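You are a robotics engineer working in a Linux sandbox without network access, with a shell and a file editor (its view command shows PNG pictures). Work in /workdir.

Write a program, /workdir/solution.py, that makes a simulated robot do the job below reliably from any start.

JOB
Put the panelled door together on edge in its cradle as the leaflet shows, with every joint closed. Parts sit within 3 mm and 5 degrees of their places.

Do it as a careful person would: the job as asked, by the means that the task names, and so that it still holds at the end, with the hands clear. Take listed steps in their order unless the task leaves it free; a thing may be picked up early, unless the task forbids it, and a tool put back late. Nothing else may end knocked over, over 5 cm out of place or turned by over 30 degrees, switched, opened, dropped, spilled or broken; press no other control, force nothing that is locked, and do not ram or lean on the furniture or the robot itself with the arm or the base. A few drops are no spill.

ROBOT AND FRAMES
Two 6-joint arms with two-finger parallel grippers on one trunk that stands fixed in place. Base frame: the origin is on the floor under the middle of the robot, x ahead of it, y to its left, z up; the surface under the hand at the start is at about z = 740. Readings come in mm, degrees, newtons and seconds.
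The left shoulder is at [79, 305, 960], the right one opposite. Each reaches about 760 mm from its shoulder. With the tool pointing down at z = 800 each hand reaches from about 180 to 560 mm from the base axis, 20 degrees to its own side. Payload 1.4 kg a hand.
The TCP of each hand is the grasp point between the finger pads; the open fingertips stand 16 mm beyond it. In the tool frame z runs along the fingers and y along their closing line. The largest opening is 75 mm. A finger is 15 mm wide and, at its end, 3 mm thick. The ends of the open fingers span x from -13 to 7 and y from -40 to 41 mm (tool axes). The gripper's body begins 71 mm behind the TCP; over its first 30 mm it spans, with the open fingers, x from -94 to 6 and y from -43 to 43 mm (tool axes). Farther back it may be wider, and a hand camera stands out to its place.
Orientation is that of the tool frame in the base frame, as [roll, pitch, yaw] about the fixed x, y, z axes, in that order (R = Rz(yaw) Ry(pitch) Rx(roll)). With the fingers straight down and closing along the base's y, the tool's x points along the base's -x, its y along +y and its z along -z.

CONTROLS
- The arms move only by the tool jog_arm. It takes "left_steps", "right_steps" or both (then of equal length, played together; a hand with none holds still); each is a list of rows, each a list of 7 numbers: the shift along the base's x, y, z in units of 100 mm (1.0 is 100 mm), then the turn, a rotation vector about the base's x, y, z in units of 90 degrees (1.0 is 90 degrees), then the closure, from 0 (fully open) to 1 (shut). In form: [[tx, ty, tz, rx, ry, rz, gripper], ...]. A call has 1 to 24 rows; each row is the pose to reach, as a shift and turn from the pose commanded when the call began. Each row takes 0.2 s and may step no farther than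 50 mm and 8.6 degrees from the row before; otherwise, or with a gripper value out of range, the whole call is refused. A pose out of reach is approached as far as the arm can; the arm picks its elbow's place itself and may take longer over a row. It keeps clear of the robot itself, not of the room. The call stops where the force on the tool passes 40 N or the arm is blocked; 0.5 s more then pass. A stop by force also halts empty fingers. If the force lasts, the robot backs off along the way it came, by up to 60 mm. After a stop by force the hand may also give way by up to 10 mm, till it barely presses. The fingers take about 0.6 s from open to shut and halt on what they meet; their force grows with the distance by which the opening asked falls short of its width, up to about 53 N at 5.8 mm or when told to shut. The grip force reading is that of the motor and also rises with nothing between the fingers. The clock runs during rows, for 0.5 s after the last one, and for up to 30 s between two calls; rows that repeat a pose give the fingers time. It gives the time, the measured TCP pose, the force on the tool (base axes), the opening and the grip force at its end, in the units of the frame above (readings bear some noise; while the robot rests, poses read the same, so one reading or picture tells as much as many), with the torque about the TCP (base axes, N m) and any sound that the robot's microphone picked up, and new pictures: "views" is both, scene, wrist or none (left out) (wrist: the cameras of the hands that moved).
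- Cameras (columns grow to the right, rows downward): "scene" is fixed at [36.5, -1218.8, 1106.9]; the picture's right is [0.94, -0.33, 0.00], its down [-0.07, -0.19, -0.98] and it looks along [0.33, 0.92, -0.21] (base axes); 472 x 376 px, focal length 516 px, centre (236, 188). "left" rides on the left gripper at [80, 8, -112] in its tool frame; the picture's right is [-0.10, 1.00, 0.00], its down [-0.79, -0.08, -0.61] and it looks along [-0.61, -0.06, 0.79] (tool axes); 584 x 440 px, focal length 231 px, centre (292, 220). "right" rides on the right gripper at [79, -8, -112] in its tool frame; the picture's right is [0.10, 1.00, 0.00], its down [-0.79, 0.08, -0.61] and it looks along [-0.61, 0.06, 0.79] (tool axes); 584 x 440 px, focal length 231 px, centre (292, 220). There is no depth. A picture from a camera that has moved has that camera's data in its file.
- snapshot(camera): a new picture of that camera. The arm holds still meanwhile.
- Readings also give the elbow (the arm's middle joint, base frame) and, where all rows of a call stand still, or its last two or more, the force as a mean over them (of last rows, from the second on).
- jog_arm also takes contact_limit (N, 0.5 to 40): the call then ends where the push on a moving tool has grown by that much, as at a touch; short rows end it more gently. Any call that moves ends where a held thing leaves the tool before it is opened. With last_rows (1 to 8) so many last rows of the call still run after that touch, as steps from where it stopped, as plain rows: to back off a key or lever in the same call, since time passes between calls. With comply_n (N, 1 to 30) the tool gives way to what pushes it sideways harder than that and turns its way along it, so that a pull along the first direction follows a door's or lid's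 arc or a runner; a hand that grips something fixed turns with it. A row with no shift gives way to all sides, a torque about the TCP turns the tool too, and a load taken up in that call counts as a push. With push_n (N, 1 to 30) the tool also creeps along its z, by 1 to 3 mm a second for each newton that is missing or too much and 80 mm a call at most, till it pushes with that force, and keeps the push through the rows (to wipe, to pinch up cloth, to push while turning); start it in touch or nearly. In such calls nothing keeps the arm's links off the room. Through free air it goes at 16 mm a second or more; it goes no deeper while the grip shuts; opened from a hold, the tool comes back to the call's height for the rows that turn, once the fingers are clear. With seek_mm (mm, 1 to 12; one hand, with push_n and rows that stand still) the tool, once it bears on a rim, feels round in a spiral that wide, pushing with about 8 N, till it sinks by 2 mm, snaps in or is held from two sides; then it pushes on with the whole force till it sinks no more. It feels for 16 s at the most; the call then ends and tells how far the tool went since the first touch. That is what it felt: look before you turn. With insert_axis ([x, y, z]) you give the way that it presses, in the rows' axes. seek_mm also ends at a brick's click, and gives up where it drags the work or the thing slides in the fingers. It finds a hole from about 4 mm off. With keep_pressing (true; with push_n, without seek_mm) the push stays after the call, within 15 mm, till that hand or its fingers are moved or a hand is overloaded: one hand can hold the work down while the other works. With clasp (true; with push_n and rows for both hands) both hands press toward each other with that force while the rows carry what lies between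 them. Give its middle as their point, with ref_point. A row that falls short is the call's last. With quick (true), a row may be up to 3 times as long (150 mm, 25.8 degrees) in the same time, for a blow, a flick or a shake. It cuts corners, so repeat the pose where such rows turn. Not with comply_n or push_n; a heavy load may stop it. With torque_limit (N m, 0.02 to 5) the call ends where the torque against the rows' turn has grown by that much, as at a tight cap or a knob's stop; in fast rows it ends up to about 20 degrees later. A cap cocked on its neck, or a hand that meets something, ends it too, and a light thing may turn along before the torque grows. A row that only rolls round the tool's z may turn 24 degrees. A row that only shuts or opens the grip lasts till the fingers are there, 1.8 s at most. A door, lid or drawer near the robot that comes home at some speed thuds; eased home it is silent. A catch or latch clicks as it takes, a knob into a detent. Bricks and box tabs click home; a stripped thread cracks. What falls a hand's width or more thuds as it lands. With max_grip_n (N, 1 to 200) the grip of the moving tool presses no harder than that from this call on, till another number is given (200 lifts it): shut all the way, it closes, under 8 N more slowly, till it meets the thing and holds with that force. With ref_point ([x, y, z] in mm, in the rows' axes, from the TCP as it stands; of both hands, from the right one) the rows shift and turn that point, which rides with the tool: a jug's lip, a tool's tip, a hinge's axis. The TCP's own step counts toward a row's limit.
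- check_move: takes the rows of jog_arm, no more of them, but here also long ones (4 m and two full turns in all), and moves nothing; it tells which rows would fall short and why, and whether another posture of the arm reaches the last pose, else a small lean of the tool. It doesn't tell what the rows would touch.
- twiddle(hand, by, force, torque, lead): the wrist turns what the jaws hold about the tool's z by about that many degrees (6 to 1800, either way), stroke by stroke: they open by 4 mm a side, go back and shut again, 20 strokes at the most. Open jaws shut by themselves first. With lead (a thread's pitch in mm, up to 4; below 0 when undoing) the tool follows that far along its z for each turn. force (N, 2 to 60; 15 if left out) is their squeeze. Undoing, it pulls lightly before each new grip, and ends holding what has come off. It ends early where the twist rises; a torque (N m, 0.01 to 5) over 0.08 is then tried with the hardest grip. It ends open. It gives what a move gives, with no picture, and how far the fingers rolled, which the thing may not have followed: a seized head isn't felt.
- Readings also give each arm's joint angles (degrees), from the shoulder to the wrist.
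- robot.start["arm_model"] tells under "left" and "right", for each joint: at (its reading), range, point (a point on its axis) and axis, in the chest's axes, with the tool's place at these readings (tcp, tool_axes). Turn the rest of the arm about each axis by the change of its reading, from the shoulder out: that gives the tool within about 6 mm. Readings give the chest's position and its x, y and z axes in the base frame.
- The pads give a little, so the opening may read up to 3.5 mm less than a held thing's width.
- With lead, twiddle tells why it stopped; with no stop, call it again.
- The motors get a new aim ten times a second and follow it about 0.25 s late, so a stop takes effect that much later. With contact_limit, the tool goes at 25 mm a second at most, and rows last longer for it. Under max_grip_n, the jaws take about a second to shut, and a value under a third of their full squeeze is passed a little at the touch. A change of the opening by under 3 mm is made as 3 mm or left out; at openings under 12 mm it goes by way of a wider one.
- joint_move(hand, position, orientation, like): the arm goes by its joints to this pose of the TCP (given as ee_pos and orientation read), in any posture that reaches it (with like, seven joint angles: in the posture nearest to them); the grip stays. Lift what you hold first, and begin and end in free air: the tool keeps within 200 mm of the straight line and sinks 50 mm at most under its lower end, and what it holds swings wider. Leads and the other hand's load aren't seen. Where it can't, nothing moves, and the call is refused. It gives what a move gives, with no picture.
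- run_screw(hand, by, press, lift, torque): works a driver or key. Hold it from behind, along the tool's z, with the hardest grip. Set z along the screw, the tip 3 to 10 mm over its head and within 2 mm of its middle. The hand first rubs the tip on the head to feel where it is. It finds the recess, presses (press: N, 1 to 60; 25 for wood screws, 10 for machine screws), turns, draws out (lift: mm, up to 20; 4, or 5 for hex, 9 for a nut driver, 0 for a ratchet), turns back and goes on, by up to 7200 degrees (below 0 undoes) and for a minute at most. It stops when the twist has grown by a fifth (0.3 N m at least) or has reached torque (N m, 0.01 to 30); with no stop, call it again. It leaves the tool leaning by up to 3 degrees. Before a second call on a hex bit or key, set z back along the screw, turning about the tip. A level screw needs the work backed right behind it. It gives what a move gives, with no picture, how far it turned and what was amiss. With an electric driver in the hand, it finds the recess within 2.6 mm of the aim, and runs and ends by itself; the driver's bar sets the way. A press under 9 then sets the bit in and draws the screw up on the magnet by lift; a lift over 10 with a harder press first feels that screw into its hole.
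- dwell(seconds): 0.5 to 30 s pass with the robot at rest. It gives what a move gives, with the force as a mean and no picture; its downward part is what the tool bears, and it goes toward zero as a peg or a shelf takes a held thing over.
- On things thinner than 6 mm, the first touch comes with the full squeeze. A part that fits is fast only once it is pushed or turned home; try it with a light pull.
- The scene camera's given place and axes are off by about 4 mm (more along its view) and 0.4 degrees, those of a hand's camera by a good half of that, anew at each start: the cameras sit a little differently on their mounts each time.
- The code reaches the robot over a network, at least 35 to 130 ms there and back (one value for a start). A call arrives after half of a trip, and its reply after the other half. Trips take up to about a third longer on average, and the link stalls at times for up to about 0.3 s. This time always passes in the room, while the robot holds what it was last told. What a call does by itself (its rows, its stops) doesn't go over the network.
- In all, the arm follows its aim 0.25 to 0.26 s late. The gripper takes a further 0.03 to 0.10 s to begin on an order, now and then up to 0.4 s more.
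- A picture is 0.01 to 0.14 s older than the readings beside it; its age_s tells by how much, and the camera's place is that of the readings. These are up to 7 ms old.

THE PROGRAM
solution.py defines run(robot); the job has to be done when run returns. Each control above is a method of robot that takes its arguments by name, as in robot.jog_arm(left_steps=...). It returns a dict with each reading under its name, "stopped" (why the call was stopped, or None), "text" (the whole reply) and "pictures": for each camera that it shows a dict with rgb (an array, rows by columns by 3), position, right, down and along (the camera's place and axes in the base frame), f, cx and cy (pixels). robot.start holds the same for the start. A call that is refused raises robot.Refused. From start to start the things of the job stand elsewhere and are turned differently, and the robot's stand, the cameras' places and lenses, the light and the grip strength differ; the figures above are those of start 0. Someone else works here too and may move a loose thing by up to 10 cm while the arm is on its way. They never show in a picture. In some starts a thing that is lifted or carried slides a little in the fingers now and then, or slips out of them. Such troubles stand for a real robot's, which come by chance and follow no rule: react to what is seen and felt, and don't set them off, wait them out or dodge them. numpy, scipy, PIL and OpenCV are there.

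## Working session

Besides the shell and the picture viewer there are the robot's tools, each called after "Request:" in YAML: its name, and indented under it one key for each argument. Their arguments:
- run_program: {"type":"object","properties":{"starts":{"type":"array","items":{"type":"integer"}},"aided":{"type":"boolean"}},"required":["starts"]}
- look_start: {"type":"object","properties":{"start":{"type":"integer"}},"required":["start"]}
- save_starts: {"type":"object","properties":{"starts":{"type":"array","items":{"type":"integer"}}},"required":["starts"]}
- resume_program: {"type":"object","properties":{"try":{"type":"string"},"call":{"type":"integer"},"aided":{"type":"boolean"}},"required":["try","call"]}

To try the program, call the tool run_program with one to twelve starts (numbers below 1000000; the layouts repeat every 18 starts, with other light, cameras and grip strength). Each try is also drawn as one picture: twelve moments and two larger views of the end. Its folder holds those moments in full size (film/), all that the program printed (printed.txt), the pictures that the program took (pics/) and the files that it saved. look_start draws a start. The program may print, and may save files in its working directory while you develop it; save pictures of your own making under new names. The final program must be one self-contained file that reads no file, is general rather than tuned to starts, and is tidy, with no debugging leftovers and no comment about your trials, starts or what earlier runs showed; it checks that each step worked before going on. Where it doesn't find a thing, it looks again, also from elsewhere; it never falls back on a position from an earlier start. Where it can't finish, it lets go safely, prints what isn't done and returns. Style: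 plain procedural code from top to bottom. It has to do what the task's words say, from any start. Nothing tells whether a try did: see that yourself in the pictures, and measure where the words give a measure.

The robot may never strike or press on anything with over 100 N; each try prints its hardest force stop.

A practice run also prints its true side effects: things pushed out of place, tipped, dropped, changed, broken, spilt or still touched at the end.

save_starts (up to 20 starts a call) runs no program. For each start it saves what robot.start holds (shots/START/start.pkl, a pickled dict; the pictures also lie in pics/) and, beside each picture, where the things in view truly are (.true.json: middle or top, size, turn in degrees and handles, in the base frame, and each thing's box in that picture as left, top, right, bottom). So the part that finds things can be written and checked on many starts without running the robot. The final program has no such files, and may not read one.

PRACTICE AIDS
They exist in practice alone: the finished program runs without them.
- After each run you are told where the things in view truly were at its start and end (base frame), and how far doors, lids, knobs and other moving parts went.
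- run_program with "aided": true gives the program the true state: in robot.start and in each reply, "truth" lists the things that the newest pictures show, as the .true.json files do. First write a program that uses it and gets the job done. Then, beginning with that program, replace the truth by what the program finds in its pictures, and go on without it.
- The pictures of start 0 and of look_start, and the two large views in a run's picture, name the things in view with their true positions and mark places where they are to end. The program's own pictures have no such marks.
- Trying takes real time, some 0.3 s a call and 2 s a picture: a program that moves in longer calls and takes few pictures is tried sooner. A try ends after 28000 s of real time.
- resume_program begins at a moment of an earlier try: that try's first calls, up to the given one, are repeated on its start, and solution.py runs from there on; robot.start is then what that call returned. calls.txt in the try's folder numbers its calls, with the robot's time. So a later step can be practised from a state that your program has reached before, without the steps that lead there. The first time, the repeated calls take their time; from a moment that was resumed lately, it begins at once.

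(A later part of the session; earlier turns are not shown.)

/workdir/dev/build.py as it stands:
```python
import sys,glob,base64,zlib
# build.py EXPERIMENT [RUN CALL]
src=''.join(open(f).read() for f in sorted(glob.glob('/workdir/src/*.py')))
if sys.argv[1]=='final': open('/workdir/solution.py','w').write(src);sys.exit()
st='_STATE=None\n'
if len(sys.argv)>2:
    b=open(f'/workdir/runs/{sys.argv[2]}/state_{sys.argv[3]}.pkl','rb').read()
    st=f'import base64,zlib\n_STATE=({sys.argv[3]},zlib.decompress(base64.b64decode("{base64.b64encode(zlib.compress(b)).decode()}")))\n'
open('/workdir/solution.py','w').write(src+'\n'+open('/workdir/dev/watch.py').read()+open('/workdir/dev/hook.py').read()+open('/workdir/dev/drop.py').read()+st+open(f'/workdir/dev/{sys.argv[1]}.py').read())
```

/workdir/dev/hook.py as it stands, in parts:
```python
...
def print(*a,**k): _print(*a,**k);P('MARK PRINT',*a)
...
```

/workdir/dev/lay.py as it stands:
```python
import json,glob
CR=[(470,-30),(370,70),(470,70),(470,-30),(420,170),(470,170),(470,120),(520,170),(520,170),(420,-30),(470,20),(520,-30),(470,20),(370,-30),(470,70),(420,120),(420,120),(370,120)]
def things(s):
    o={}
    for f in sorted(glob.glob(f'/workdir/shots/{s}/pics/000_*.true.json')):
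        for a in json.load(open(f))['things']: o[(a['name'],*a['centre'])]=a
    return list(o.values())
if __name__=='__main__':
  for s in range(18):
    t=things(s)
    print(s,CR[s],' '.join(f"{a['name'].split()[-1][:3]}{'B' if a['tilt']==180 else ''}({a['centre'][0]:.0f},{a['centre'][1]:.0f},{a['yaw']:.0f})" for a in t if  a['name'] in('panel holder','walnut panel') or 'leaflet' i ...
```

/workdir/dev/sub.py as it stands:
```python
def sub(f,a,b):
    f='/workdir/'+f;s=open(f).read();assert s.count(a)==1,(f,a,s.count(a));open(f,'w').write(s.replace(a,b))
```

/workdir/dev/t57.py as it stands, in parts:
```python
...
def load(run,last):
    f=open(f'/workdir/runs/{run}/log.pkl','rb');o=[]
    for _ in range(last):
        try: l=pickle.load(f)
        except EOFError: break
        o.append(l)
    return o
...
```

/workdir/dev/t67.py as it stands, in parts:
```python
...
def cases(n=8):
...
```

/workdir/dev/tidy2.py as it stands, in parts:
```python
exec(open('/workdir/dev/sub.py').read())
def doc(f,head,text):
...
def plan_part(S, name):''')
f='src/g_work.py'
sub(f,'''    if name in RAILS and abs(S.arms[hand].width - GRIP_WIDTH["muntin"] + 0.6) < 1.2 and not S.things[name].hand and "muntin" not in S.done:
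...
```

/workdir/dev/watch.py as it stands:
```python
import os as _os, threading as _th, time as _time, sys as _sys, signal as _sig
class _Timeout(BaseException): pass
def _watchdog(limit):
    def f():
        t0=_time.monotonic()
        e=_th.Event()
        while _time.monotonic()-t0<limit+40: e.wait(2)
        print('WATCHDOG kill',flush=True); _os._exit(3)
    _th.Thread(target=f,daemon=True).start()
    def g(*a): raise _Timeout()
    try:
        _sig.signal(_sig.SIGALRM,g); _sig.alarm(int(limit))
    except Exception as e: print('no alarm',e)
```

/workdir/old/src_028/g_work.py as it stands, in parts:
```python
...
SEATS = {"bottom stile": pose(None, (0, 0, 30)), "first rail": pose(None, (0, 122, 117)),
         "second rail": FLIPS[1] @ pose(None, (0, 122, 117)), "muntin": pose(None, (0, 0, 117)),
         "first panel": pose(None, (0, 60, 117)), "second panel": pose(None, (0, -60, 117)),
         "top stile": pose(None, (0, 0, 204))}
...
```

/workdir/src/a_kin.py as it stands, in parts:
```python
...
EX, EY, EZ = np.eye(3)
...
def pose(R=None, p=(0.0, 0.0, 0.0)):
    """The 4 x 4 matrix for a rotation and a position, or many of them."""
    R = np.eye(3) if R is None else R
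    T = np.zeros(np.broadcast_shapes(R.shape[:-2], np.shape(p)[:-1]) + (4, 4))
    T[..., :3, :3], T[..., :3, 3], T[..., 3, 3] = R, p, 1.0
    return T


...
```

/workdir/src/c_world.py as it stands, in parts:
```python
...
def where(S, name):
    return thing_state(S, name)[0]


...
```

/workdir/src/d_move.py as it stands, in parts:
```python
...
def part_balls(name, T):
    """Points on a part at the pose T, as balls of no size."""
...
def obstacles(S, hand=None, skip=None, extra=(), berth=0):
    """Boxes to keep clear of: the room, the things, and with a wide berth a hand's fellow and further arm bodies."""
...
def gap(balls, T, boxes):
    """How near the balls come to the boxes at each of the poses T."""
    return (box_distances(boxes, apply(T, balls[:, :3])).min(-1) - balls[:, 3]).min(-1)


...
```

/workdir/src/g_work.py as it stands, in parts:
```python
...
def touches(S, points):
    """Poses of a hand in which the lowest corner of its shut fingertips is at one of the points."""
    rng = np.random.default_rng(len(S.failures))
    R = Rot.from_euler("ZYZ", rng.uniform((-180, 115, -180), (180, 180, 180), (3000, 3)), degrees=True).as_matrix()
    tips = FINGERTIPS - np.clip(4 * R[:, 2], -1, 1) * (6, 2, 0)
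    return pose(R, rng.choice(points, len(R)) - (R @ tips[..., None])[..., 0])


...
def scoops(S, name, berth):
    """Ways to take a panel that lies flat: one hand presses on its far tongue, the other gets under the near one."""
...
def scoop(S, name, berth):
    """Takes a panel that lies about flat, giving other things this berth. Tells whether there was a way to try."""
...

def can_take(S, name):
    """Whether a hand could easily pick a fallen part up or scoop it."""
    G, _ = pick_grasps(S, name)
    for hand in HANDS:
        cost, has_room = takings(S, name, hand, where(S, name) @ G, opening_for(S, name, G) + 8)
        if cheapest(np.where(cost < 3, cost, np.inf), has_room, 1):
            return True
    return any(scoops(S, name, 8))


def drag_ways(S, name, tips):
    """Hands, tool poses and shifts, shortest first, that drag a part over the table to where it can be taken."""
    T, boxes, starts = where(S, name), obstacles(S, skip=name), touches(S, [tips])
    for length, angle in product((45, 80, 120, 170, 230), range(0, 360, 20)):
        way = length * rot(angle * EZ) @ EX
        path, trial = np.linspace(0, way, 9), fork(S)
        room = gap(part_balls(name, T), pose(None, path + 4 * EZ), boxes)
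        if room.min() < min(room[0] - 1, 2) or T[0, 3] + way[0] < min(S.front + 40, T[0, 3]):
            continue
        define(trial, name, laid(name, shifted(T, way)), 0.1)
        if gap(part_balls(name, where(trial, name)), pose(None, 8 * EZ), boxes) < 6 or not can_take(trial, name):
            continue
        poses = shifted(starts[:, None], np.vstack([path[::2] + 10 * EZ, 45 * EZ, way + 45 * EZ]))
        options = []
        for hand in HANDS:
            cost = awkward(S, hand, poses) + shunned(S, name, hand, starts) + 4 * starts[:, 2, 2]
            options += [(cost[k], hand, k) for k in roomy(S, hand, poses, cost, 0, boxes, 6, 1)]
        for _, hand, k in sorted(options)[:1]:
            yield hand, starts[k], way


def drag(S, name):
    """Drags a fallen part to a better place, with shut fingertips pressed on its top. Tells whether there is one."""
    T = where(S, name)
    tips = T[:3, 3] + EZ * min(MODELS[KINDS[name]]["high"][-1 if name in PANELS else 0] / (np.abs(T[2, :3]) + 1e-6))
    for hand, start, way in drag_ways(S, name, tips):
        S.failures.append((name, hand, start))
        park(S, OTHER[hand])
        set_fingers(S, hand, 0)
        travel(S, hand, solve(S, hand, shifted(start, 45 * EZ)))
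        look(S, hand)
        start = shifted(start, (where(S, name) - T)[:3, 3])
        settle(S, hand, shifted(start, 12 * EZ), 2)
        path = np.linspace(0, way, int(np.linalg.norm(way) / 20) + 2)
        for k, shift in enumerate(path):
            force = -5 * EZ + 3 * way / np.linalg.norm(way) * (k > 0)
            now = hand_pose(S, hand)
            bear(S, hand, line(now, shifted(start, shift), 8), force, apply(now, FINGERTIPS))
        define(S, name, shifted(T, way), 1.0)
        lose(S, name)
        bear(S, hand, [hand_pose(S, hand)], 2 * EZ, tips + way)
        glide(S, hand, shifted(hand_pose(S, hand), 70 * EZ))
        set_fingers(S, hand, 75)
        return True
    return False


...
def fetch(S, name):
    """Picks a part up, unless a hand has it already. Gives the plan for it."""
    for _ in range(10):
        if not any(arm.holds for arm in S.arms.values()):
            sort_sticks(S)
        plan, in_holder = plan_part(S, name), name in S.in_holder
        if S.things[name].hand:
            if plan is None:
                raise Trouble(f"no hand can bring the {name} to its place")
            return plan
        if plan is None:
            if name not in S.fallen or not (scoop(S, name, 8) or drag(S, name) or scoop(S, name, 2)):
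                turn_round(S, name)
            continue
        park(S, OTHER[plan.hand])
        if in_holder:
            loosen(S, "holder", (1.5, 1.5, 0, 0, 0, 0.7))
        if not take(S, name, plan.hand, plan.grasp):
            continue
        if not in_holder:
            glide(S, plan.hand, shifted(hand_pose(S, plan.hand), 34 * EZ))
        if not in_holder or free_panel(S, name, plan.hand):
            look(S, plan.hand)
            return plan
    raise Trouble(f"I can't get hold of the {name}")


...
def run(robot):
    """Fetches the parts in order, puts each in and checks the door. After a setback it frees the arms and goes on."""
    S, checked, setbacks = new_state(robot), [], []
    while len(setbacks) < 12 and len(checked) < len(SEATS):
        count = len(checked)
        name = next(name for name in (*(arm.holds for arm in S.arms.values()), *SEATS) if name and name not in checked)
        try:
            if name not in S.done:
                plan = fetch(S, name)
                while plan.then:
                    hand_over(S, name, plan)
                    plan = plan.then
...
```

Request:
run_program:
  starts: [204,205,206,207,208,209,210,211,212,213,214,215]

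```text
start 204: the program ran to its end; ended at 999 s after 855 calls; force stops 0; side effects: none; picture: runs/056_start204/film.png
truly, at the start (base frame, mm): ash stile middle [596.0, 226.0, 758.0], turned 116.0 degrees; ash stile middle [488.0, 479.0, 758.0], turned -11.0 degrees; ash rail middle [337.0, -86.0, 750.0], turned -96.0 degrees; ash rail middle [415.0, -301.0, 750.0], turned -62.0 degrees; ash muntin middle [402.0, -163.0, 750.0], turned -101.0 degrees; walnut panel middle [558.0, -101.0, 823.0], turned -94.0 degrees; walnut panel middle [610.0, -105.0, 823.0], turned -94.0 degrees; panel holder middle [584.0, -103.0, 752.0], turned -94.0 degrees; model drawer middle [326.0, 745.0, 760.0], turned -87.0 degrees; model drawer middle [439.0, 745.0, 760.0], turned -90.0 degrees
truly, at the end (base frame, mm): ash stile middle [470.0, 120.0, 770.0], turned 90.0 degrees; ash stile middle [470.0, 119.0, 944.0], turned -90.0 degrees; ash rail middle [470.0, 241.0, 857.0], turned -90.0 degrees; ash muntin middle [470.0, 119.0, 857.0], turned 90.0 degrees; walnut panel middle [470.0, 180.0, 856.0], turned -90.0 degrees; walnut panel middle [470.0, 59.0, 856.0], turned -90.0 degrees; model drawer middle [326.0, 745.0, 760.0], turned -87.0 degrees; model drawer middle [439.0, 745.0, 760.0], turned -90.0 degrees
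Trying again: the left hand can't reach there.
The door is together.

start 205: the program ran to its end; ended at 1059 s after 842 calls; force stops 0; side effects: none; picture: runs/056_start205/film.png
truly, at the start (base frame, mm): ash stile middle [457.0, 434.0, 758.0], turned -175.0 degrees; ash stile middle [495.0, 536.0, 758.0], turned -12.0 degrees; ash rail middle [455.0, -59.0, 750.0], turned -75.0 degrees; ash rail middle [485.0, -271.0, 750.0], turned -117.0 degrees; ash muntin middle [440.0, -170.0, 750.0], turned -87.0 degrees; walnut panel middle [614.0, -130.0, 823.0], turned -63.0 degrees; walnut panel middle [661.0, -107.0, 823.0], turned -63.0 degrees
truly, at the end (base frame, mm): ash stile middle [520.0, 170.0, 770.0], turned 90.0 degrees; ash stile middle [520.0, 170.0, 944.0], turned -90.0 degrees; ash rail middle [520.0, 292.0, 857.0], turned -90.0 degrees; ash rail middle [520.0, 48.0, 857.0], turned 90.0 degrees; ash muntin middle [520.0, 170.0, 857.0], turned -90.0 degrees; walnut panel middle [520.0, 229.0, 856.0], turned -90.0 degrees; walnut panel middle [520.0, 111.0, 856.0], turned -90.0 degrees
The door is together.

start 206: the program ran to its end; ended at 982 s after 882 calls; force stops 0; side effects: none; picture: runs/056_start206/film.png
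truly, at the start (base frame, mm): ash stile middle [388.0, 136.0, 758.0], turned 104.0 degrees; ash stile middle [541.0, 555.0, 758.0], turned 0.0 degrees; ash rail middle [503.0, -47.0, 750.0], turned -94.0 degrees; ash rail middle [437.0, -207.0, 750.0], turned -78.0 degrees; ash muntin middle [405.0, -114.0, 750.0], turned -93.0 degrees; walnut panel middle [593.0, -164.0, 823.0], turned -116.0 degrees; walnut panel middle [640.0, -187.0, 823.0], turned -116.0 degrees; panel holder middle [616.0, -176.0, 752.0], turned -116.0 degrees
truly, at the end (base frame, mm): ash stile middle [520.0, 170.0, 770.0], turned 90.0 degrees; ash stile middle [520.0, 170.0, 944.0], turned -90.0 degrees; ash rail middle [520.0, 48.0, 857.0], turned 90.0 degrees
The door is together.

start 207: the program ran to its end; ended at 1163 s after 1263 calls; force stops 0; side effects: none; picture: runs/056_start207/film.png
truly, at the start (base frame, mm): ash stile middle [432.0, 204.0, 758.0], turned 169.0 degrees; ash stile middle [373.0, 329.0, 758.0], turned -7.0 degrees; ash rail middle [327.0, -223.0, 750.0], turned -105.0 degrees; ash rail middle [317.0, -402.0, 750.0], turned -98.0 degrees; ash muntin middle [349.0, -307.0, 750.0], turned -89.0 degrees; walnut panel middle [513.0, -285.0, 823.0], turned -94.0 degrees; walnut panel middle [565.0, -288.0, 823.0], turned -94.0 degrees; panel holder middle [539.0, -287.0, 752.0], turned -94.0 degrees
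truly, at the end (base frame, mm): ash stile middle [420.0, -30.0, 770.0], turned 90.0 degrees; ash stile middle [420.0, -30.0, 944.0], turned -90.0 degrees; ash rail middle [420.0, 92.0, 857.0], turned -90.0 degrees; ash rail middle [420.0, -152.0, 857.0], turned 90.0 degrees; ash muntin middle [420.0, -30.0, 857.0], turned 90.0 degrees; walnut panel middle [420.0, 30.0, 856.0], turned -90.0 degrees; walnut panel middle [420.0, -89.0, 856.0], turned -90.0 degrees; wide model backboard middle [475.0, 725.0, 793.0], turned -90.0 degrees; panel holder middle [539.0, -287.0, 752.0], turned -93.0 degrees
Trying again: the bottom stile has slipped out of the left hand.
The door is together.

start 208: the program ran to its end; ended at 867 s after 705 calls; force stops 0; side effects: none; picture: runs/056_start208/film.png
truly, at the start (base frame, mm): ash stile middle [332.0, 76.0, 758.0], turned 92.0 degrees; ash stile middle [415.0, 348.0, 758.0], turned 9.0 degrees; ash rail middle [426.0, -193.0, 750.0], turned -125.0 degrees; ash rail middle [444.0, -406.0, 750.0], turned -74.0 degrees; ash muntin middle [365.0, -300.0, 750.0], turned -88.0 degrees; walnut panel middle [560.0, -247.0, 823.0], turned -84.0 degrees; walnut panel middle [611.0, -241.0, 823.0], turned -84.0 degrees
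truly, at the end (base frame, mm): ash stile middle [470.0, 20.0, 770.0], turned 90.0 degrees; ash stile middle [470.0, 20.0, 944.0], turned -90.0 degrees; ash rail middle [470.0, 142.0, 857.0], turned -90.0 degrees; ash rail middle [470.0, -102.0, 857.0], turned 90.0 degrees; ash muntin middle [470.0, 20.0, 857.0], turned -90.0 degrees; walnut panel middle [470.0, 79.0, 856.0], turned -90.0 degrees; walnut panel middle [470.0, -41.0, 856.0], turned 90.0 degrees
Trying again: something is in the way of the left hand.
The door is together.

start 209: the program ran to its end; ended at 995 s after 888 calls; force stops 0; side effects: none; picture: runs/056_start209/film.png
truly, at the start (base frame, mm): ash stile middle [391.0, 85.0, 758.0], turned -122.0 degrees; ash stile middle [497.0, 291.0, 758.0], turned -6.0 degrees; ash rail middle [404.0, -217.0, 750.0], turned -122.0 degrees; ash rail middle [473.0, -474.0, 750.0], turned -83.0 degrees; ash muntin middle [436.0, -362.0, 750.0], turned -72.0 degrees; walnut panel middle [606.0, -362.0, 823.0], turned -84.0 degrees; walnut panel middle [658.0, -357.0, 823.0], turned -84.0 degrees; model drawer middle [376.0, 595.0, 760.0], turned -87.0 degrees; model drawer middle [489.0, 595.0, 760.0], turned -90.0 degrees; striped model door middle [381.0, 725.0, 793.0], turned -90.0 degrees; striped model door middle [419.0, 725.0, 793.0], turned -90.0 degrees; narrow model backboard middle [461.0, 725.0, 793.0], turned -90.0 degrees; model drawer middle [602.0, 595.0, 760.0], turned -93.0 degrees; panel holder middle [632.0, -360.0, 752.0], turned -84.0 degrees; narrow model backboard middle [499.0, 725.0, 793.0], turned -90.0 degrees; back holder middle [480.0, 725.0, 753.0], turned -90.0 degrees
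truly, at the end (base frame, mm): ash stile middle [520.0, -30.0, 770.0], turned -90.0 degrees; ash stile middle [520.0, -30.0, 944.0], turned -90.0 degrees; ash rail middle [520.0, 92.0, 857.0], turned -90.0 degrees; ash rail middle [520.0, -152.0, 857.0], turned 90.0 degrees; ash muntin middle [520.0, -30.0, 857.0], turned -90.0 degrees; walnut panel middle [520.0, 31.0, 856.0], turned 90.0 degrees; walnut panel middle [520.0, -90.0, 856.0], turned 90.0 degrees; model drawer middle [489.0, 595.0, 760.0], turned -90.0 degrees; narrow model backboard middle [499.0, 725.0, 793.0], turned -90.0 degrees; back holder middle [480.0, 725.0, 753.0], turned -90.0 degrees; wide model backboard middle [537.0, 725.0, 793.0], turned -90.0 degrees
The door is together.

start 210: the program ran to its end; ended at 876 s after 922 calls; force stops 0; side effects: none; picture: runs/056_start210/film.png
truly, at the start (base frame, mm): ash stile middle [417.0, 230.0, 758.0], turned 23.0 degrees; ash stile middle [485.0, 373.0, 758.0], turned 9.0 degrees; ash rail middle [342.0, -151.0, 750.0], turned -120.0 degrees; ash rail middle [452.0, -407.0, 750.0], turned -125.0 degrees; ash muntin middle [348.0, -248.0, 750.0], turned -91.0 degrees; walnut panel middle [621.0, -275.0, 823.0], turned -53.0 degrees; walnut panel middle [663.0, -243.0, 823.0], turned -53.0 degrees
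truly, at the end (base frame, mm): ash stile middle [470.0, 20.0, 770.0], turned -90.0 degrees; ash stile middle [470.0, 20.0, 944.0], turned -90.0 degrees; ash rail middle [470.0, 142.0, 857.0], turned -90.0 degrees; ash muntin middle [470.0, 20.0, 857.0], turned -90.0 degrees; walnut panel middle [470.0, 81.0, 856.0], turned 90.0 degrees; model drawer middle [552.0, 645.0, 760.0], turned -93.0 degrees
The door is together.

start 211: the program ran to its end; ended at 982 s after 836 calls; force stops 0; side effects: none; picture: runs/056_start211/film.png
truly, at the start (base frame, mm): ash stile middle [306.0, 219.0, 758.0], turned -165.0 degrees; ash stile middle [354.0, 339.0, 758.0], turned -3.0 degrees; ash rail middle [267.0, -245.0, 750.0], turned -100.0 degrees; ash rail middle [258.0, -443.0, 750.0], turned -78.0 degrees; ash muntin middle [274.0, -330.0, 750.0], turned -90.0 degrees; walnut panel middle [425.0, -318.0, 823.0], turned -76.0 degrees; walnut panel middle [476.0, -305.0, 823.0], turned -76.0 degrees; panel holder middle [450.0, -311.0, 752.0], turned -76.0 degrees; leaflet middle [667.0, 31.0, 873.0], turned -94.0 degrees
truly, at the end (base frame, mm): ash stile middle [370.0, -30.0, 770.0], turned 90.0 degrees; ash stile middle [370.0, -29.0, 944.0], turned -90.0 degrees; ash rail middle [370.0, 92.0, 857.0], turned -90.0 degrees; ash rail middle [370.0, -152.0, 857.0], turned 90.0 degrees; ash muntin middle [370.0, -30.0, 857.0], turned 90.0 degrees; walnut panel middle [370.0, -89.0, 856.0], turned 90.0 degrees; model drawer middle [226.0, 595.0, 760.0], turned -87.0 degrees; model drawer middle [339.0, 595.0, 760.0], turned -90.0 degrees; striped model door middle [231.0, 725.0, 793.0], turned -90.0 degrees; striped model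 door middle [269.0, 725.0, 793.0], turned -90.0 degrees; narrow model backboard middle [311.0, 725.0, 793.0], turned -90.0 degrees; narrow model backboard middle [349.0, 725.0, 793.0], turned -90.0 degrees; wide model backboard middle [387.0, 725.0, 793.0], turned -90.0 degrees; model drawer middle [452.0, 595.0, 760.0], turned -93.0 degrees; back holder middle [330.0, 725.0, 753.0], turned -90.0 degrees; panel holder middle [450.0, -312.0, 752.0], turned -76.0 degrees
The door is together.

start 212: the program ran to its end; ended at 973 s after 796 calls; force stops 0; side effects: none; picture: runs/056_start212/film.png
truly, at the start (base frame, mm): ash stile middle [345.0, 138.0, 758.0], turned -68.0 degrees; ash stile middle [400.0, 386.0, 758.0], turned 1.0 degrees; ash rail middle [338.0, -181.0, 750.0], turned -93.0 degrees; ash rail middle [358.0, -320.0, 750.0], turned -103.0 degrees; ash muntin middle [359.0, -243.0, 750.0], turned -92.0 degrees; walnut panel middle [646.0, -178.0, 823.0], turned -87.0 degrees; walnut panel middle [697.0, -175.0, 823.0], turned -87.0 degrees; leaflet middle [713.0, 141.0, 873.0], turned -82.0 degrees; panel holder middle [672.0, -176.0, 752.0], turned -87.0 degrees
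truly, at the end (base frame, mm): ash stile middle [470.0, 70.0, 770.0], turned -90.0 degrees; ash stile middle [470.0, 70.0, 944.0], turned -90.0 degrees; ash rail middle [470.0, -52.0, 857.0], turned 90.0 degrees; ash muntin middle [470.0, 70.0, 857.0], turned -90.0 degrees; walnut panel middle [470.0, 130.0, 856.0], turned -90.0 degrees; walnut panel middle [470.0, 11.0, 856.0], turned -90.0 degrees
The door is together.

start 213: the program ran to its end; ended at 878 s after 872 calls; force stops 0; side effects: none; picture: runs/056_start213/film.png
truly, at the start (base frame, mm): ash stile middle [464.0, 332.0, 758.0], turned 150.0 degrees; ash stile middle [445.0, 487.0, 758.0], turned -7.0 degrees; ash rail middle [305.0, -127.0, 750.0], turned -82.0 degrees; ash rail middle [413.0, -317.0, 750.0], turned -96.0 degrees; ash muntin middle [410.0, -231.0, 750.0], turned -95.0 degrees; walnut panel middle [511.0, -98.0, 823.0], turned -94.0 degrees; walnut panel middle [563.0, -102.0, 823.0], turned -94.0 degrees; panel holder middle [537.0, -100.0, 752.0], turned -94.0 degrees
truly, at the end (base frame, mm): ash stile middle [420.0, 120.0, 770.0], turned 90.0 degrees; ash stile middle [420.0, 120.0, 944.0], turned -90.0 degrees; ash rail middle [420.0, 242.0, 857.0], turned -90.0 degrees; ash rail middle [420.0, -2.0, 857.0], turned 90.0 degrees; ash muntin middle [420.0, 120.0, 857.0], turned -90.0 degrees; walnut panel middle [420.0, 179.0, 856.0], turned -90.0 degrees; walnut panel middle [419.0, 59.0, 856.0], turned -90.0 degrees; model drawer middle [276.0, 745.0, 760.0], turned -87.0 degrees; model drawer middle [389.0, 745.0, 760.0], turned -90.0 degrees
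The door is together.

start 214: the program ran to its end; ended at 1218 s after 1129 calls; force stops 0; side effects: none; picture: runs/056_start214/film.png
truly, at the start (base frame, mm): ash stile middle [307.0, 257.0, 758.0], turned 89.0 degrees; ash stile middle [433.0, 462.0, 758.0], turned -10.0 degrees; ash rail middle [341.0, -90.0, 750.0], turned -114.0 degrees; ash rail middle [434.0, -283.0, 750.0], turned -91.0 degrees; ash muntin middle [283.0, -220.0, 750.0], turned -88.0 degrees; walnut panel middle [530.0, -147.0, 823.0], turned -74.0 degrees; walnut panel middle [580.0, -133.0, 823.0], turned -74.0 degrees; panel holder middle [555.0, -140.0, 752.0], turned -74.0 degrees
truly, at the end (base frame, mm): ash stile middle [420.0, 120.0, 770.0], turned -90.0 degrees; ash stile middle [420.0, 120.0, 944.0], turned 90.0 degrees; ash rail middle [420.0, 242.0, 857.0], turned -90.0 degrees; ash rail middle [420.0, -2.0, 857.0], turned 90.0 degrees; ash muntin middle [420.0, 120.0, 857.0], turned -90.0 degrees; walnut panel middle [420.0, 181.0, 856.0], turned -90.0 degrees; walnut panel middle [420.0, 61.0, 856.0], turned -90.0 degrees
Trying again: the second rail has slipped out of the right hand.
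Trying again: the left hand can't reach there.
The door is together.

start 215: the program ran to its end; ended at 1145 s after 1051 calls; force stops 0; side effects: none; picture: runs/056_start215/film.png
truly, at the start (base frame, mm): ash stile middle [325.0, 594.0, 758.0], turned -154.0 degrees; ash stile middle [334.0, 349.0, 758.0], turned 21.0 degrees; ash rail middle [344.0, -100.0, 750.0], turned -99.0 degrees; ash rail middle [367.0, -304.0, 750.0], turned -125.0 degrees; ash muntin middle [389.0, -184.0, 750.0], turned -78.0 degrees; walnut panel middle [532.0, -141.0, 823.0], turned -88.0 degrees; walnut panel middle [584.0, -139.0, 823.0], turned -88.0 degrees; leaflet middle [680.0, 229.0, 873.0], turned -96.0 degrees
truly, at the end (base frame, mm): ash stile middle [370.0, 120.0, 770.0], turned 90.0 degrees; ash stile middle [370.0, 120.0, 944.0], turned -90.0 degrees; ash rail middle [370.0, 242.0, 857.0], turned -90.0 degrees; ash rail middle [370.0, -2.0, 857.0], turned 90.0 degrees; ash muntin middle [370.0, 120.0, 857.0], turned 90.0 degrees; walnut panel middle [370.0, 180.0, 856.0], turned -90.0 degrees; walnut panel middle [369.0, 59.0, 856.0], turned -90.0 degrees; model drawer middle [226.0, 745.0, 760.0], turned -87.0 degrees; model drawer middle [339.0, 745.0, 760.0], turned -90.0 degrees; model drawer middle [452.0, 745.0, 760.0], turned -93.0 degrees
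The door is together.
```

```bash
cd /workdir && cp solution.py old/final_056.py && ls runs/056_start206 runs/056_start206/film | tr '\n' ' ' && ls runs/056_start206/pics | tail -4 && cat > dev/lastf.py <<'EOF'
import sys,glob,cv2,numpy as np
tiles=[]
for d in sorted(sum((glob.glob('/workdir/runs/'+p) for p in sys.argv[1:]),[])):
    f=sorted(glob.glob(d+'/pics/*.png')+glob.glob(d+'/pics/*.jpg'),key=lambda f:int(f.split('/')[-1].split('_')[0]))[-1]
    im=cv2.resize(cv2.imread(f),(438,330));cv2.putText(im,d[-3:],(4,24),0,0.8,(0,255,255),2);tiles.append(im)
while len(tiles)%4: tiles.append(0*tiles[0])
cv2.imwrite('/workdir/dev/s.png',np.vstack([np.hstack(tiles[k:k+4]) for k in range(0,len(tiles),4)]))
EOF
python3 dev/lastf.py '056*'
```

```text
runs/056_start206: calls.txt film film.png pics printed.txt solution.py  runs/056_start206/film: 00_0s.png 01_42s.png 02_80s.png 03_118s.png 04_169s.png 05_243s.png 06_303s.png 07_421s.png 08_584s.png 09_724s.png 10_848s.png 11_982s.png 921_right.json
921_right.png
929_right.json
929_right.png
```

View /workdir/dev/s.png

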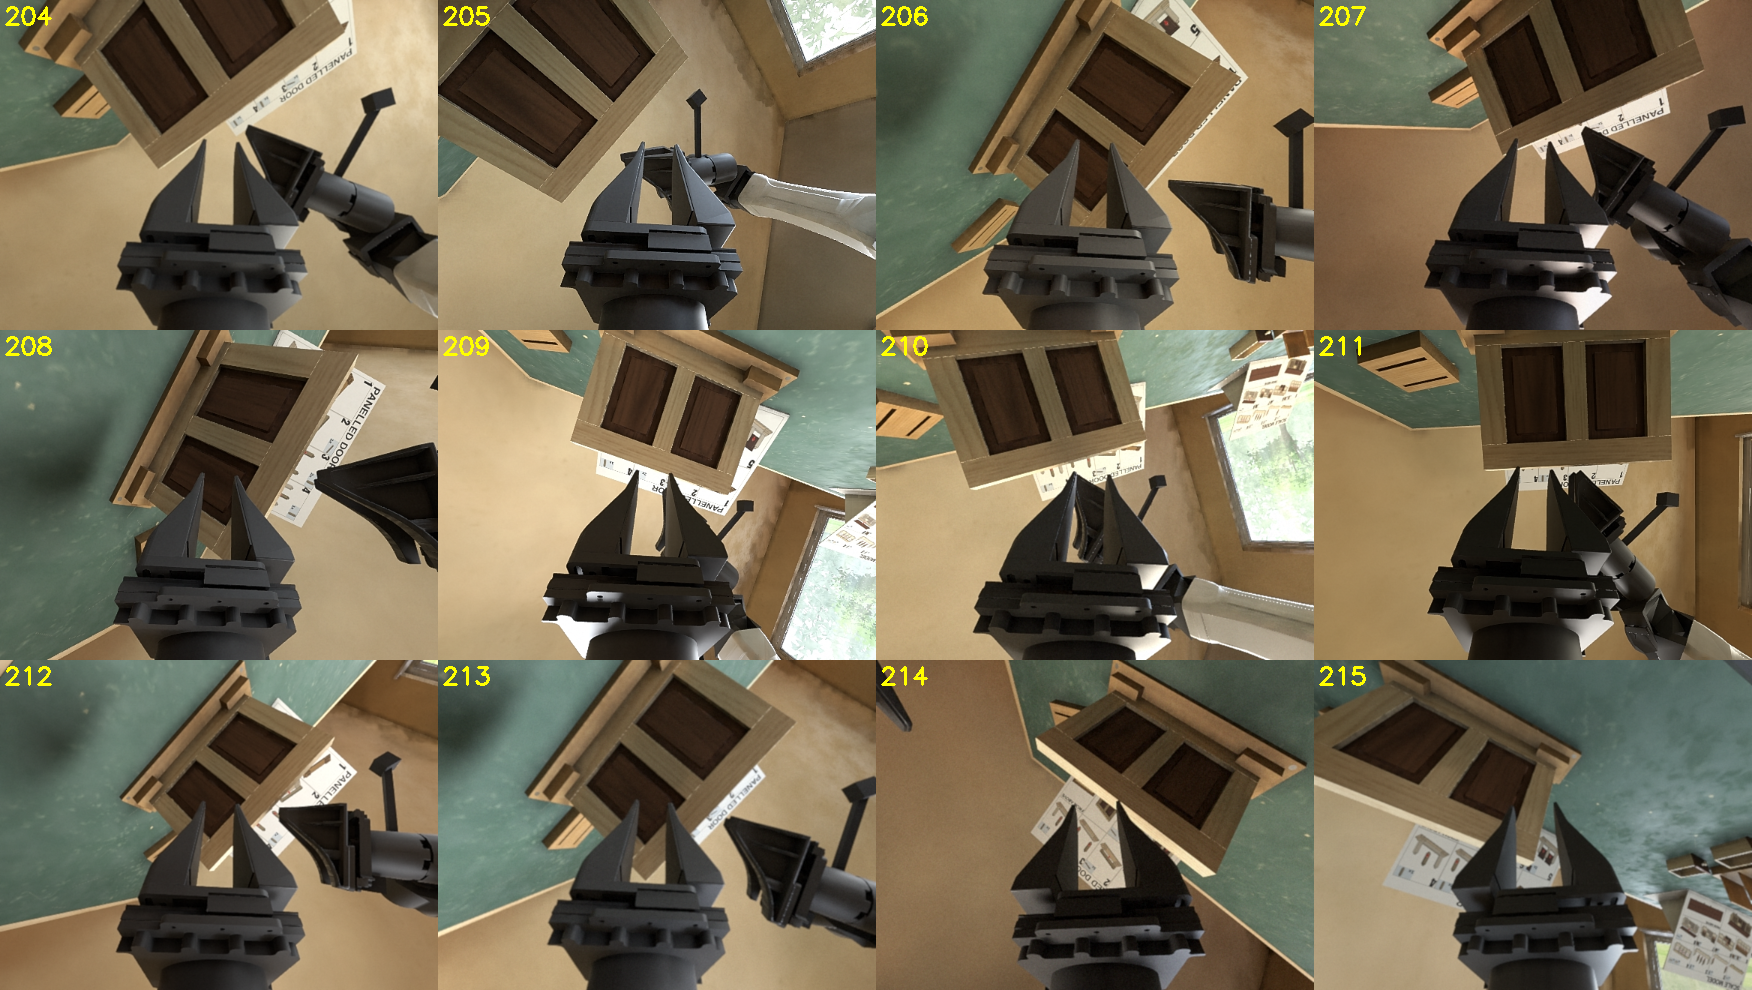

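```bash
cd /workdir && cat dev/t67.py | cut -c1-220; cat dev/ex20.py | cut -c1-200; grep -E "MARK (PRINT|tracked|scooped|dragged)" runs/044_start140/out.txt | cut -c1-120 | head -8
```

```text
# scoop feasibility benchmark: t67.py [drag]
exec(open('/workdir/dev/base.py').read())
import re
cv2.setNumThreads(1)
def cases(n=8):
    for s in range(120,132):
        c=re.search(r'\[(\d+)\] MARK checked 4',open(f'/workdir/runs/040_start{s}/out.txt').read())[1]
        S0=SimpleNamespace(**pickle.load(open(f'/workdir/runs/040_start{s}/state_{c}.pkl','rb')));rng=np.random.default_rng(s);name='first panel';k=0
        S0.in_holder=S0.in_holder-{name};S0.fallen={name};boxes=obstacles(S0,skip=name)
        while k<n:
            a=rng.random();p=(a*where(S0,'holder')[:2,3]+(1-a)*seat(S0,name)[:2,3])+rng.normal(size=2)*(70,50)
            T=pose(rot(rng.uniform(0,180)*EZ)@rot(90*EY),(*p,745.5))
            if gap(part_balls(name,T),pose(None,8*EZ),boxes)<1 or p[0]<230: continue
            S=fork(S0);define(S,name,T,.1);k+=1
            yield s,S,name
if __name__=='__main__':
    res=[];t=time.time()
    for i,(s,S,name) in enumerate(cases()):
        if len(sys.argv)>2 and i%2!=int(sys.argv[2]): continue
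        T=where(S,name);ok=any(scoops(S,name));d=None
        if not ok and 'drag' in sys.argv: d=next(drag_ways(S,name,T[:3,3]+5.5*EZ),None)
        res.append((ok,d is not None))
        if not ok: print(i,s,T[:2,3].round(0),'rel',(T[:2,3]-where(S,'cradle')[:2,3]).round(0),'long dir',T[:2,2].round(1),'drag',None if d is None else d[2][:2].round(0),flush=True)
    print('direct %.2f drag %.2f'%tuple(np.mean(res,0)),len(res),time.time()-t)
_G.drops={n:1 for n in PANELS}
[293] MARK PRINT Trying again: something is in the way of the right hand.
[301] MARK PRINT Trying again: the first panel has slipped out of the right hand.
[328] MARK tracked first panel True [ 598. -101.  759.] [-0.98  0.02  0.21] 
[332] MARK scooped first panel False None [ 598. -102.  757.]
[332] MARK dragged first panel False [ 598. -102.  757.]
[332] MARK PRINT Trying again: no hand can bring the first panel to its place.
[342] MARK scooped first panel False None [ 598. -102.  757.]
[342] MARK dragged first panel False [ 598. -102.  757.]
```

```bash
cd /workdir && cat dev/base.py | head -8 | cut -c1-160; cat > dev/t86.py <<'EOF'
exec(open('/workdir/dev/t67.py').read().split("if __name__")[0])
res=[];t=time.time();ct0=can_take
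def tight(S,name): return any(scoops(S,name,2))
for i,(s,S,name) in enumerate(cases()):
    if i%2!=int(sys.argv[1]): continue
    S.surveys=0;T=where(S,name);how='none';t1=time.time()
    if any(scoops(S,name,8)): how='scoop'
    else:
        can_take=ct0;d=next(drag_ways(S,name,T[:3,3]+5.5*EZ),None) is not None
        if d: how='drag'
        elif tight(S,name): how='tight'
        else:
            can_take=tight
            if next(drag_ways(S,name,T[:3,3]+5.5*EZ),None) is not None: how='drag+tight'
    res.append(how)
    if how not in('scoop','drag'): print(i,s,T[:2,3].round(0),'rel',(T[:2,3]-where(S,'cradle')[:2,3]).round(0),T[:2,2].round(1),how,round(time.time()-t1),flush=True)
print({h:res.count(h) for h in set(res)},time.time()-t)
EOF
(timeout 560 python3 dev/t86.py 0 > /tmp/a.txt 2>&1 &) ; timeout 560 python3 dev/t86.py 1 > /tmp/b.txt 2>&1; sleep 8; cat /tmp/a.txt /tmp/b.txt
```

```text
import pickle,json,sys,time,glob,os
sys.path.insert(0,'/workdir/dev');from sheet import sheet
from lay import CR,things
for _f in sorted(glob.glob('/workdir/src/*.py')): exec(compile(open(_f).read(),_f,'exec'))
np.set_printoptions(precision=2,suppress=True,linewidth=200)
def truth_world(s,ts=None):
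    W={'cradle':pose(None,(*CR[s%18],740))};n={'rail':0,'panel':0};A=rot(-90*EZ)
    for t in ts or things(s%18):
0 120 [ 599. -139.] rel [ 140. -150.] [0.9 0.4] none 4
2 120 [ 583. -153.] rel [ 124. -164.] [1.  0.3] none 4
6 120 [ 609. -113.] rel [ 149. -124.] [0.8 0.6] none 2
8 121 [ 488. -134.] rel [ 123. -101.] [0.3 0.9] none 2
10 121 [ 566. -360.] rel [ 200. -328.] [0.2 1. ] none 51
12 121 [ 590. -299.] rel [ 224. -267.] [-0.7  0.7] none 28
14 121 [ 240. -150.] rel [-125. -117.] [0.4 0.9] none 3
20 122 [585. -14.] rel [115. -80.] [-0.2  1. ] tight 2
34 124 [534.  51.] rel [131. -62.] [-0.7  0.7] tight 6
42 125 [660. -76.] rel [ 291. -198.] [-0.2  1. ] tight 16
44 125 [ 677. -130.] rel [ 308. -251.] [-0.3  0.9] none 32
54 126 [600. -75.] rel [139. -53.] [-0.8  0.6] none 15
60 127 [ 623. -272.] rel [ 245. -343.] [-0.2  1. ] none 38
66 128 [595. -19.] rel [ 124. -103.] [-0.3  1. ] none 16
68 128 [615. -96.] rel [ 144. -181.] [-0.7  0.7] none 2
76 129 [ 540. -266.] rel [  63. -233.] [0.5 0.9] none 8
84 130 [703. -35.] rel [ 288. -214.] [0.9 0.5] none 36
86 130 [682. -93.] rel [ 267. -272.] [-0.5  0.9] none 30
88 131 [629.  60.] rel [ 157. -108.] [-0.4  0.9] none 16
92 131 [624.  72.] rel [152. -96.] [-0.6  0.8] none 7
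94 131 [629. 153.] rel [157. -15.] [-1.   0.2] tight 13
{'scoop': 19, 'tight': 4, 'drag': 8, 'none': 17} 403.0343408584595
1 120 [ 783. -344.] rel [ 324. -355.] [0.6 0.8] none 47
7 120 [580.  24.] rel [120.  13.] [-1.   0.1] drag+tight 6
15 121 [ 537. -269.] rel [ 172. -236.] [-0.3  1. ] none 21
21 122 [ 864. -210.] rel [ 394. -276.] [-0.5  0.9] none 41
29 123 [558.  86.] rel [146. -34.] [-0.2  1. ] drag+tight 11
31 123 [560.  73.] rel [148. -48.] [0.2 1. ] tight 11
49 126 [ 628. -156.] rel [ 167. -134.] [-0.4  0.9] none 23
55 126 [ 596. -126.] rel [ 135. -103.] [0.4 0.9] drag+tight 19
83 130 [669. -32.] rel [ 254. -211.] [-0.6  0.8] none 31
85 130 [531.  53.] rel [ 117. -126.] [0.3 1. ] tight 4
87 130 [589.  54.] rel [ 174. -125.] [-1.   0.2] none 21
89 131 [652. 141.] rel [180. -27.] [-0.1  1. ] none 39
91 131 [638.  43.] rel [ 166. -125.] [0.3 0.9] drag+tight 20
95 131 [615. 107.] rel [143. -61.] [-1.   0.3] drag+tight 11
{'drag+tight': 5, 'tight': 2, 'drag': 12, 'none': 7, 'scoop': 22} 406.39533281326294
```

```bash
cd /workdir && cat > /tmp/e.py <<'EOF'
exec(open('dev/sub.py').read())
sub('src/g_work.py','def can_take(S, name):','def can_take(S, name, berth):')
sub('src/g_work.py','any(scoops(S, name, 8))','any(scoops(S, name, berth))')
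sub('src/g_work.py','def drag_ways(S, name, tips):','def drag_ways(S, name, tips, berth):')
sub('src/g_work.py','''        if gap(part_balls(name, where(trial, name)), pose(None, 8 * EZ), boxes) < 6 or not can_take(trial, name):
''','''        crowded = gap(part_balls(name, where(trial, name)), pose(None, 8 * EZ), boxes) < berth - 2
        if crowded or not can_take(trial, name, berth):
''')
sub('src/g_work.py','def drag(S, name):','def drag(S, name, berth):')
sub('src/g_work.py','drag_ways(S, name, tips):\n        S.fail','drag_ways(S, name, tips, berth):\n        S.fail')
sub('src/g_work.py','''not (scoop(S, name, 8) or drag(S, name) or scoop(S, name, 2)):''','''not any(way(S, name, berth) for berth in (8, 2) for way in (scoop, drag)):''')
EOF
python3 /tmp/e.py; awk 'length>120' src/*.py; grep -n "'drag'" dev/*.py | grep _wrap | cut -c1-160; ls runs/044_start140/state_3*; cat > /tmp/y.py <<'EOF'
exec(open('/workdir/dev/base.py').read())
for n in (332,342):
    S=SimpleNamespace(**pickle.load(open(f'/workdir/runs/044_start140/state_{n}.pkl','rb')));name='first panel';S.surveys=0
    T=where(S,name);print(T[:3].round(2),where(S,'holder')[:2].round(1),where(S,'cradle')[:2,3].round(),where(S,'leaflet')[:2].round(1),S.in_holder)
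    tips = T[:3, 3] + 5.5*EZ
    for b in (8,2,0):
        d=next(drag_ways(S,name,tips,b),None);print(b,len(list(scoops(S,name,b))),d and (d[0],d[2].round()))
EOF
timeout 200 python3 /tmp/y.py
```

```text
dev/drop.py:35:_wrap('drag',lambda S,r,n:P('MARK dragged',n,r,where(S,n)[:3,3].round(0)))
runs/044_start140/state_300.pkl
runs/044_start140/state_332.pkl
runs/044_start140/state_342.pkl
runs/044_start140/state_350.pkl
runs/044_start140/state_358.pkl
runs/044_start140/state_366.pkl
runs/044_start140/state_374.pkl
runs/044_start140/state_382.pkl
[[   0.13    0.82    0.56  598.29]
 [  -0.16    0.57   -0.8  -101.59]
 [  -0.98    0.01    0.21  757.16]] [[   1.     0.3    0.   674.5]
 [  -0.3    1.     0.  -188.7]] [467.  64.] [[  0.9  -0.1   0.5 621.1]
 [  0.1   1.    0.1 120.4]] {'second panel'}
8 0 None
2 0 None
0 0 None
[[   0.13    0.82    0.56  598.33]
 [  -0.16    0.57   -0.8  -101.61]
 [  -0.98    0.01    0.21  756.97]] [[   1.     0.3    0.   674.5]
 [  -0.3    1.     0.  -188.8]] [467.  64.] [[  0.9  -0.1   0.5 621.2]
 [  0.1   1.    0.1 120.3]] {'second panel'}
8 0 None
2 0 None
0 0 None
```

```bash
cd /workdir && sed -i "s/_wrap('drag',lambda S,r,n:P('MARK dragged',n,r,/_wrap('drag',lambda S,r,n,b:P('MARK dragged',n,b,r,/" dev/drop.py && cat > /tmp/e.py <<'EOF'
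exec(open('dev/sub.py').read())
sub('src/g_work.py','''    """Hands, tool poses and shifts, shortest first, that drag a part over the table to where it can be taken."""
    T, boxes, starts = where(S, name), obstacles(S, skip=name), touches(S, [tips])
''','''    """Hands, tool poses and shifts, shortest first, that drag a part over the table to where it can be taken.

    With a small berth its corners may brush past things, as it then swivels under the fingertips."""
    T, boxes, starts = where(S, name), obstacles(S, skip=name), touches(S, [tips])
    core = part_balls(name, T)
    core[:, :2] = tips[:2] + (core[:, :2] - tips[:2]) * (0.6 + berth / 20)
''')
sub('src/g_work.py','room = gap(part_balls(name, T), pose(None, path + 4 * EZ), boxes)','room = gap(core, pose(None, path + 4 * EZ), boxes)')
EOF
python3 /tmp/e.py; sed -n '/^def part_balls/,/^$/p' src/*.py; timeout 100 python3 /tmp/y.py | grep -E "^[820] " ; cat > dev/t86.py <<'EOF'
exec(open('/workdir/dev/t67.py').read().split("if __name__")[0])
hard=[0,2,6,8,10,12,14,44,54,60,66,68,76,84,86,88,92,1,15,21,49,83,87,89][int(sys.argv[1])::2]
for i,(s,S,name) in enumerate(cases()):
    if i not in hard: continue
    S.surveys=0;T=where(S,name);t1=time.time();d=next(drag_ways(S,name,T[:3,3]+5.5*EZ,2),None)
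    print(i,T[:2,3].round(0),d and d[2][:2].round(),round(time.time()-t1),flush=True)
EOF
(timeout 330 python3 dev/t86.py 0 > /tmp/a.txt 2>&1 &) ; timeout 330 python3 dev/t86.py 1 > /tmp/b.txt 2>&1; cat /tmp/a.txt /tmp/b.txt; python3 - <<'EOF'
import pickle,glob,collections
c=collections.Counter()
for d in glob.glob('/workdir/runs/05[0-3]_*'):
    f=max(glob.glob(d+'/state_*.pkl'),key=lambda f:int(f.split('_')[-1][:-4]));c[pickle.load(open(f,'rb')).get('surveys')]+=1
print(c)
EOF
```

```text
def part_balls(name, T):
    """Points on a part at the pose T, as balls of no size."""
    model = MODELS[KINDS[name]]
    sizes = np.ceil((model["high"][0] - model["low"][0]) / 14).astype(int) + 1
    grid = lattice(*map(np.linspace, model["low"][0], model["high"][0], np.where(sizes > 3, sizes, 2)))
    points = apply(T, np.vstack([grid, model["low"], model["high"]]))
    return np.c_[points, np.zeros(len(points))]

8 0 None
2 0 ('right', array([-130., -109.,    0.]))
0 0 ('right', array([-22.,  39.,   0.]))
8 0 None
2 0 ('right', array([-130., -109.,    0.]))
0 0 ('right', array([-22.,  39.,   0.]))
0 [ 599. -139.] [-176. -148.] 4
6 [ 609. -113.] None 4
10 [ 566. -360.] None 30
14 [ 240. -150.] [ -8. -44.] 4
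15 [ 537. -269.] None 13
49 [ 628. -156.] None 19
54 [600. -75.] None 11
66 [595. -19.] None 13
76 [ 540. -266.] [-75. -27.] 5
86 [682. -93.] None 32
87 [589.  54.] [-42.  15.] 2
92 [624.  72.] None 10
1 [ 783. -344.] None 35
2 [ 583. -153.] None 5
8 [ 488. -134.] [ 8. 44.] 1
12 [ 590. -299.] None 21
21 [ 864. -210.] None 31
44 [ 677. -130.] None 23
60 [ 623. -272.] None 31
68 [615. -96.] None 2
83 [669. -32.] None 21
84 [703. -35.] None 25
88 [629.  60.] None 11
89 [652. 141.] None 24
Counter({1: 44, 2: 3, 6: 1})
```

```bash
cd /workdir && cat > /tmp/e.py <<'EOF'
exec(open('dev/sub.py').read())
sub('src/g_work.py','while len(setbacks) < 12 and len(checked) < len(SEATS):','while len(checked) < len(SEATS) and len(setbacks) < 12 and S.surveys < 7:')
EOF
python3 /tmp/e.py; grep -E "^\[332\] MARK" runs/044_start140/out.txt | cut -c1-130; python3 - <<'EOF'
import pickle
a=pickle.load(open('/workdir/runs/044_start140/state_332.pkl','rb'));b=pickle.load(open('/workdir/runs/053_start202/state_387.pkl','rb'))
print(set(b)-set(a),set(a)-set(b),set(vars(b['arms']['left']))-set(vars(a['arms']['left'])),a['x'].shape,b['x'].shape,set(b['arms']['left'].lens)^set(a['arms']['left'].lens),a['done'],[type(f) for f in a['failures']])
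EOF
grep -n "_STATE" dev/build.py | cut -c1-200
```

```text
[332] MARK sorted t=674.5 cpu=91 real=559 checks=197
[332] MARK scooped first panel False None [ 598. -102.  757.]
[332] MARK dragged first panel False [ 598. -102.  757.]
[332] MARK PRINT Trying again: no hand can bring the first panel to its place.
{'surveys'} set() set() (132,) (132,) set() ['bottom stile', 'first rail', 'second rail', 'muntin'] [<class 'tuple'>]
5:st='_STATE=None\n'
8:    st=f'import base64,zlib\n_STATE=({sys.argv[3]},zlib.decompress(base64.b64decode("{base64.b64encode(zlib.compress(b)).decode()}")))\n'
```

```bash
cd /workdir && python3 - <<'EOF'
import pickle
f='/workdir/runs/044_start140/state_332.pkl';a=pickle.load(open(f,'rb'));a['surveys']=1;pickle.dump(a,open(f,'wb'))
EOF
python3 dev/build.py ex11 && (timeout 250 python3 dev/mock2.py 14 2>&1 | tail -1); python3 dev/build.py ex21 044_start140 332; sed -n '528,530p' runs/044_start140/calls.txt
```

```text
The door is together.
528 674.5 s jog_arm
529 674.6 s snapshot
530 681.5 s check_move
```

Request:
resume_program:
  try: "044_start140"
  call: 529

```text
start 140: the program ran to its end; ended at 1136 s after 327 calls; force stops 0; side effects: door panel a is still touched; picture: runs/057_start140/film.png
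truly, at the start (base frame, mm): ash stile middle [345.0, 138.0, 758.0], turned -68.0 degrees; ash stile middle [400.0, 386.0, 758.0], turned 1.0 degrees; ash rail middle [338.0, -181.0, 750.0], turned -93.0 degrees; ash rail middle [358.0, -320.0, 750.0], turned -103.0 degrees; ash muntin middle [359.0, -243.0, 750.0], turned -92.0 degrees; walnut panel middle [646.0, -178.0, 823.0], turned -87.0 degrees; walnut panel middle [697.0, -175.0, 823.0], turned -87.0 degrees; panel holder middle [672.0, -176.0, 752.0], turned -87.0 degrees; leaflet middle [713.0, 141.0, 873.0], turned -82.0 degrees
truly, at the end (base frame, mm): ash stile middle [470.0, 70.0, 770.0], turned -90.0 degrees; ash stile middle [400.0, 386.0, 758.0], turned 1.0 degrees; ash rail middle [470.0, -52.0, 857.0], turned 90.0 degrees; ash rail middle [470.0, 192.0, 857.0], turned -90.0 degrees; ash muntin middle [470.0, 70.0, 857.0], turned -91.0 degrees; walnut panel middle [306.0, 53.0, 1117.0], turned -61.0 degrees; walnut panel middle [706.0, -185.0, 823.0], turned -107.0 degrees; leaflet middle [714.0, 142.0, 873.0], turned -81.0 degrees
EXC _Enough()
```

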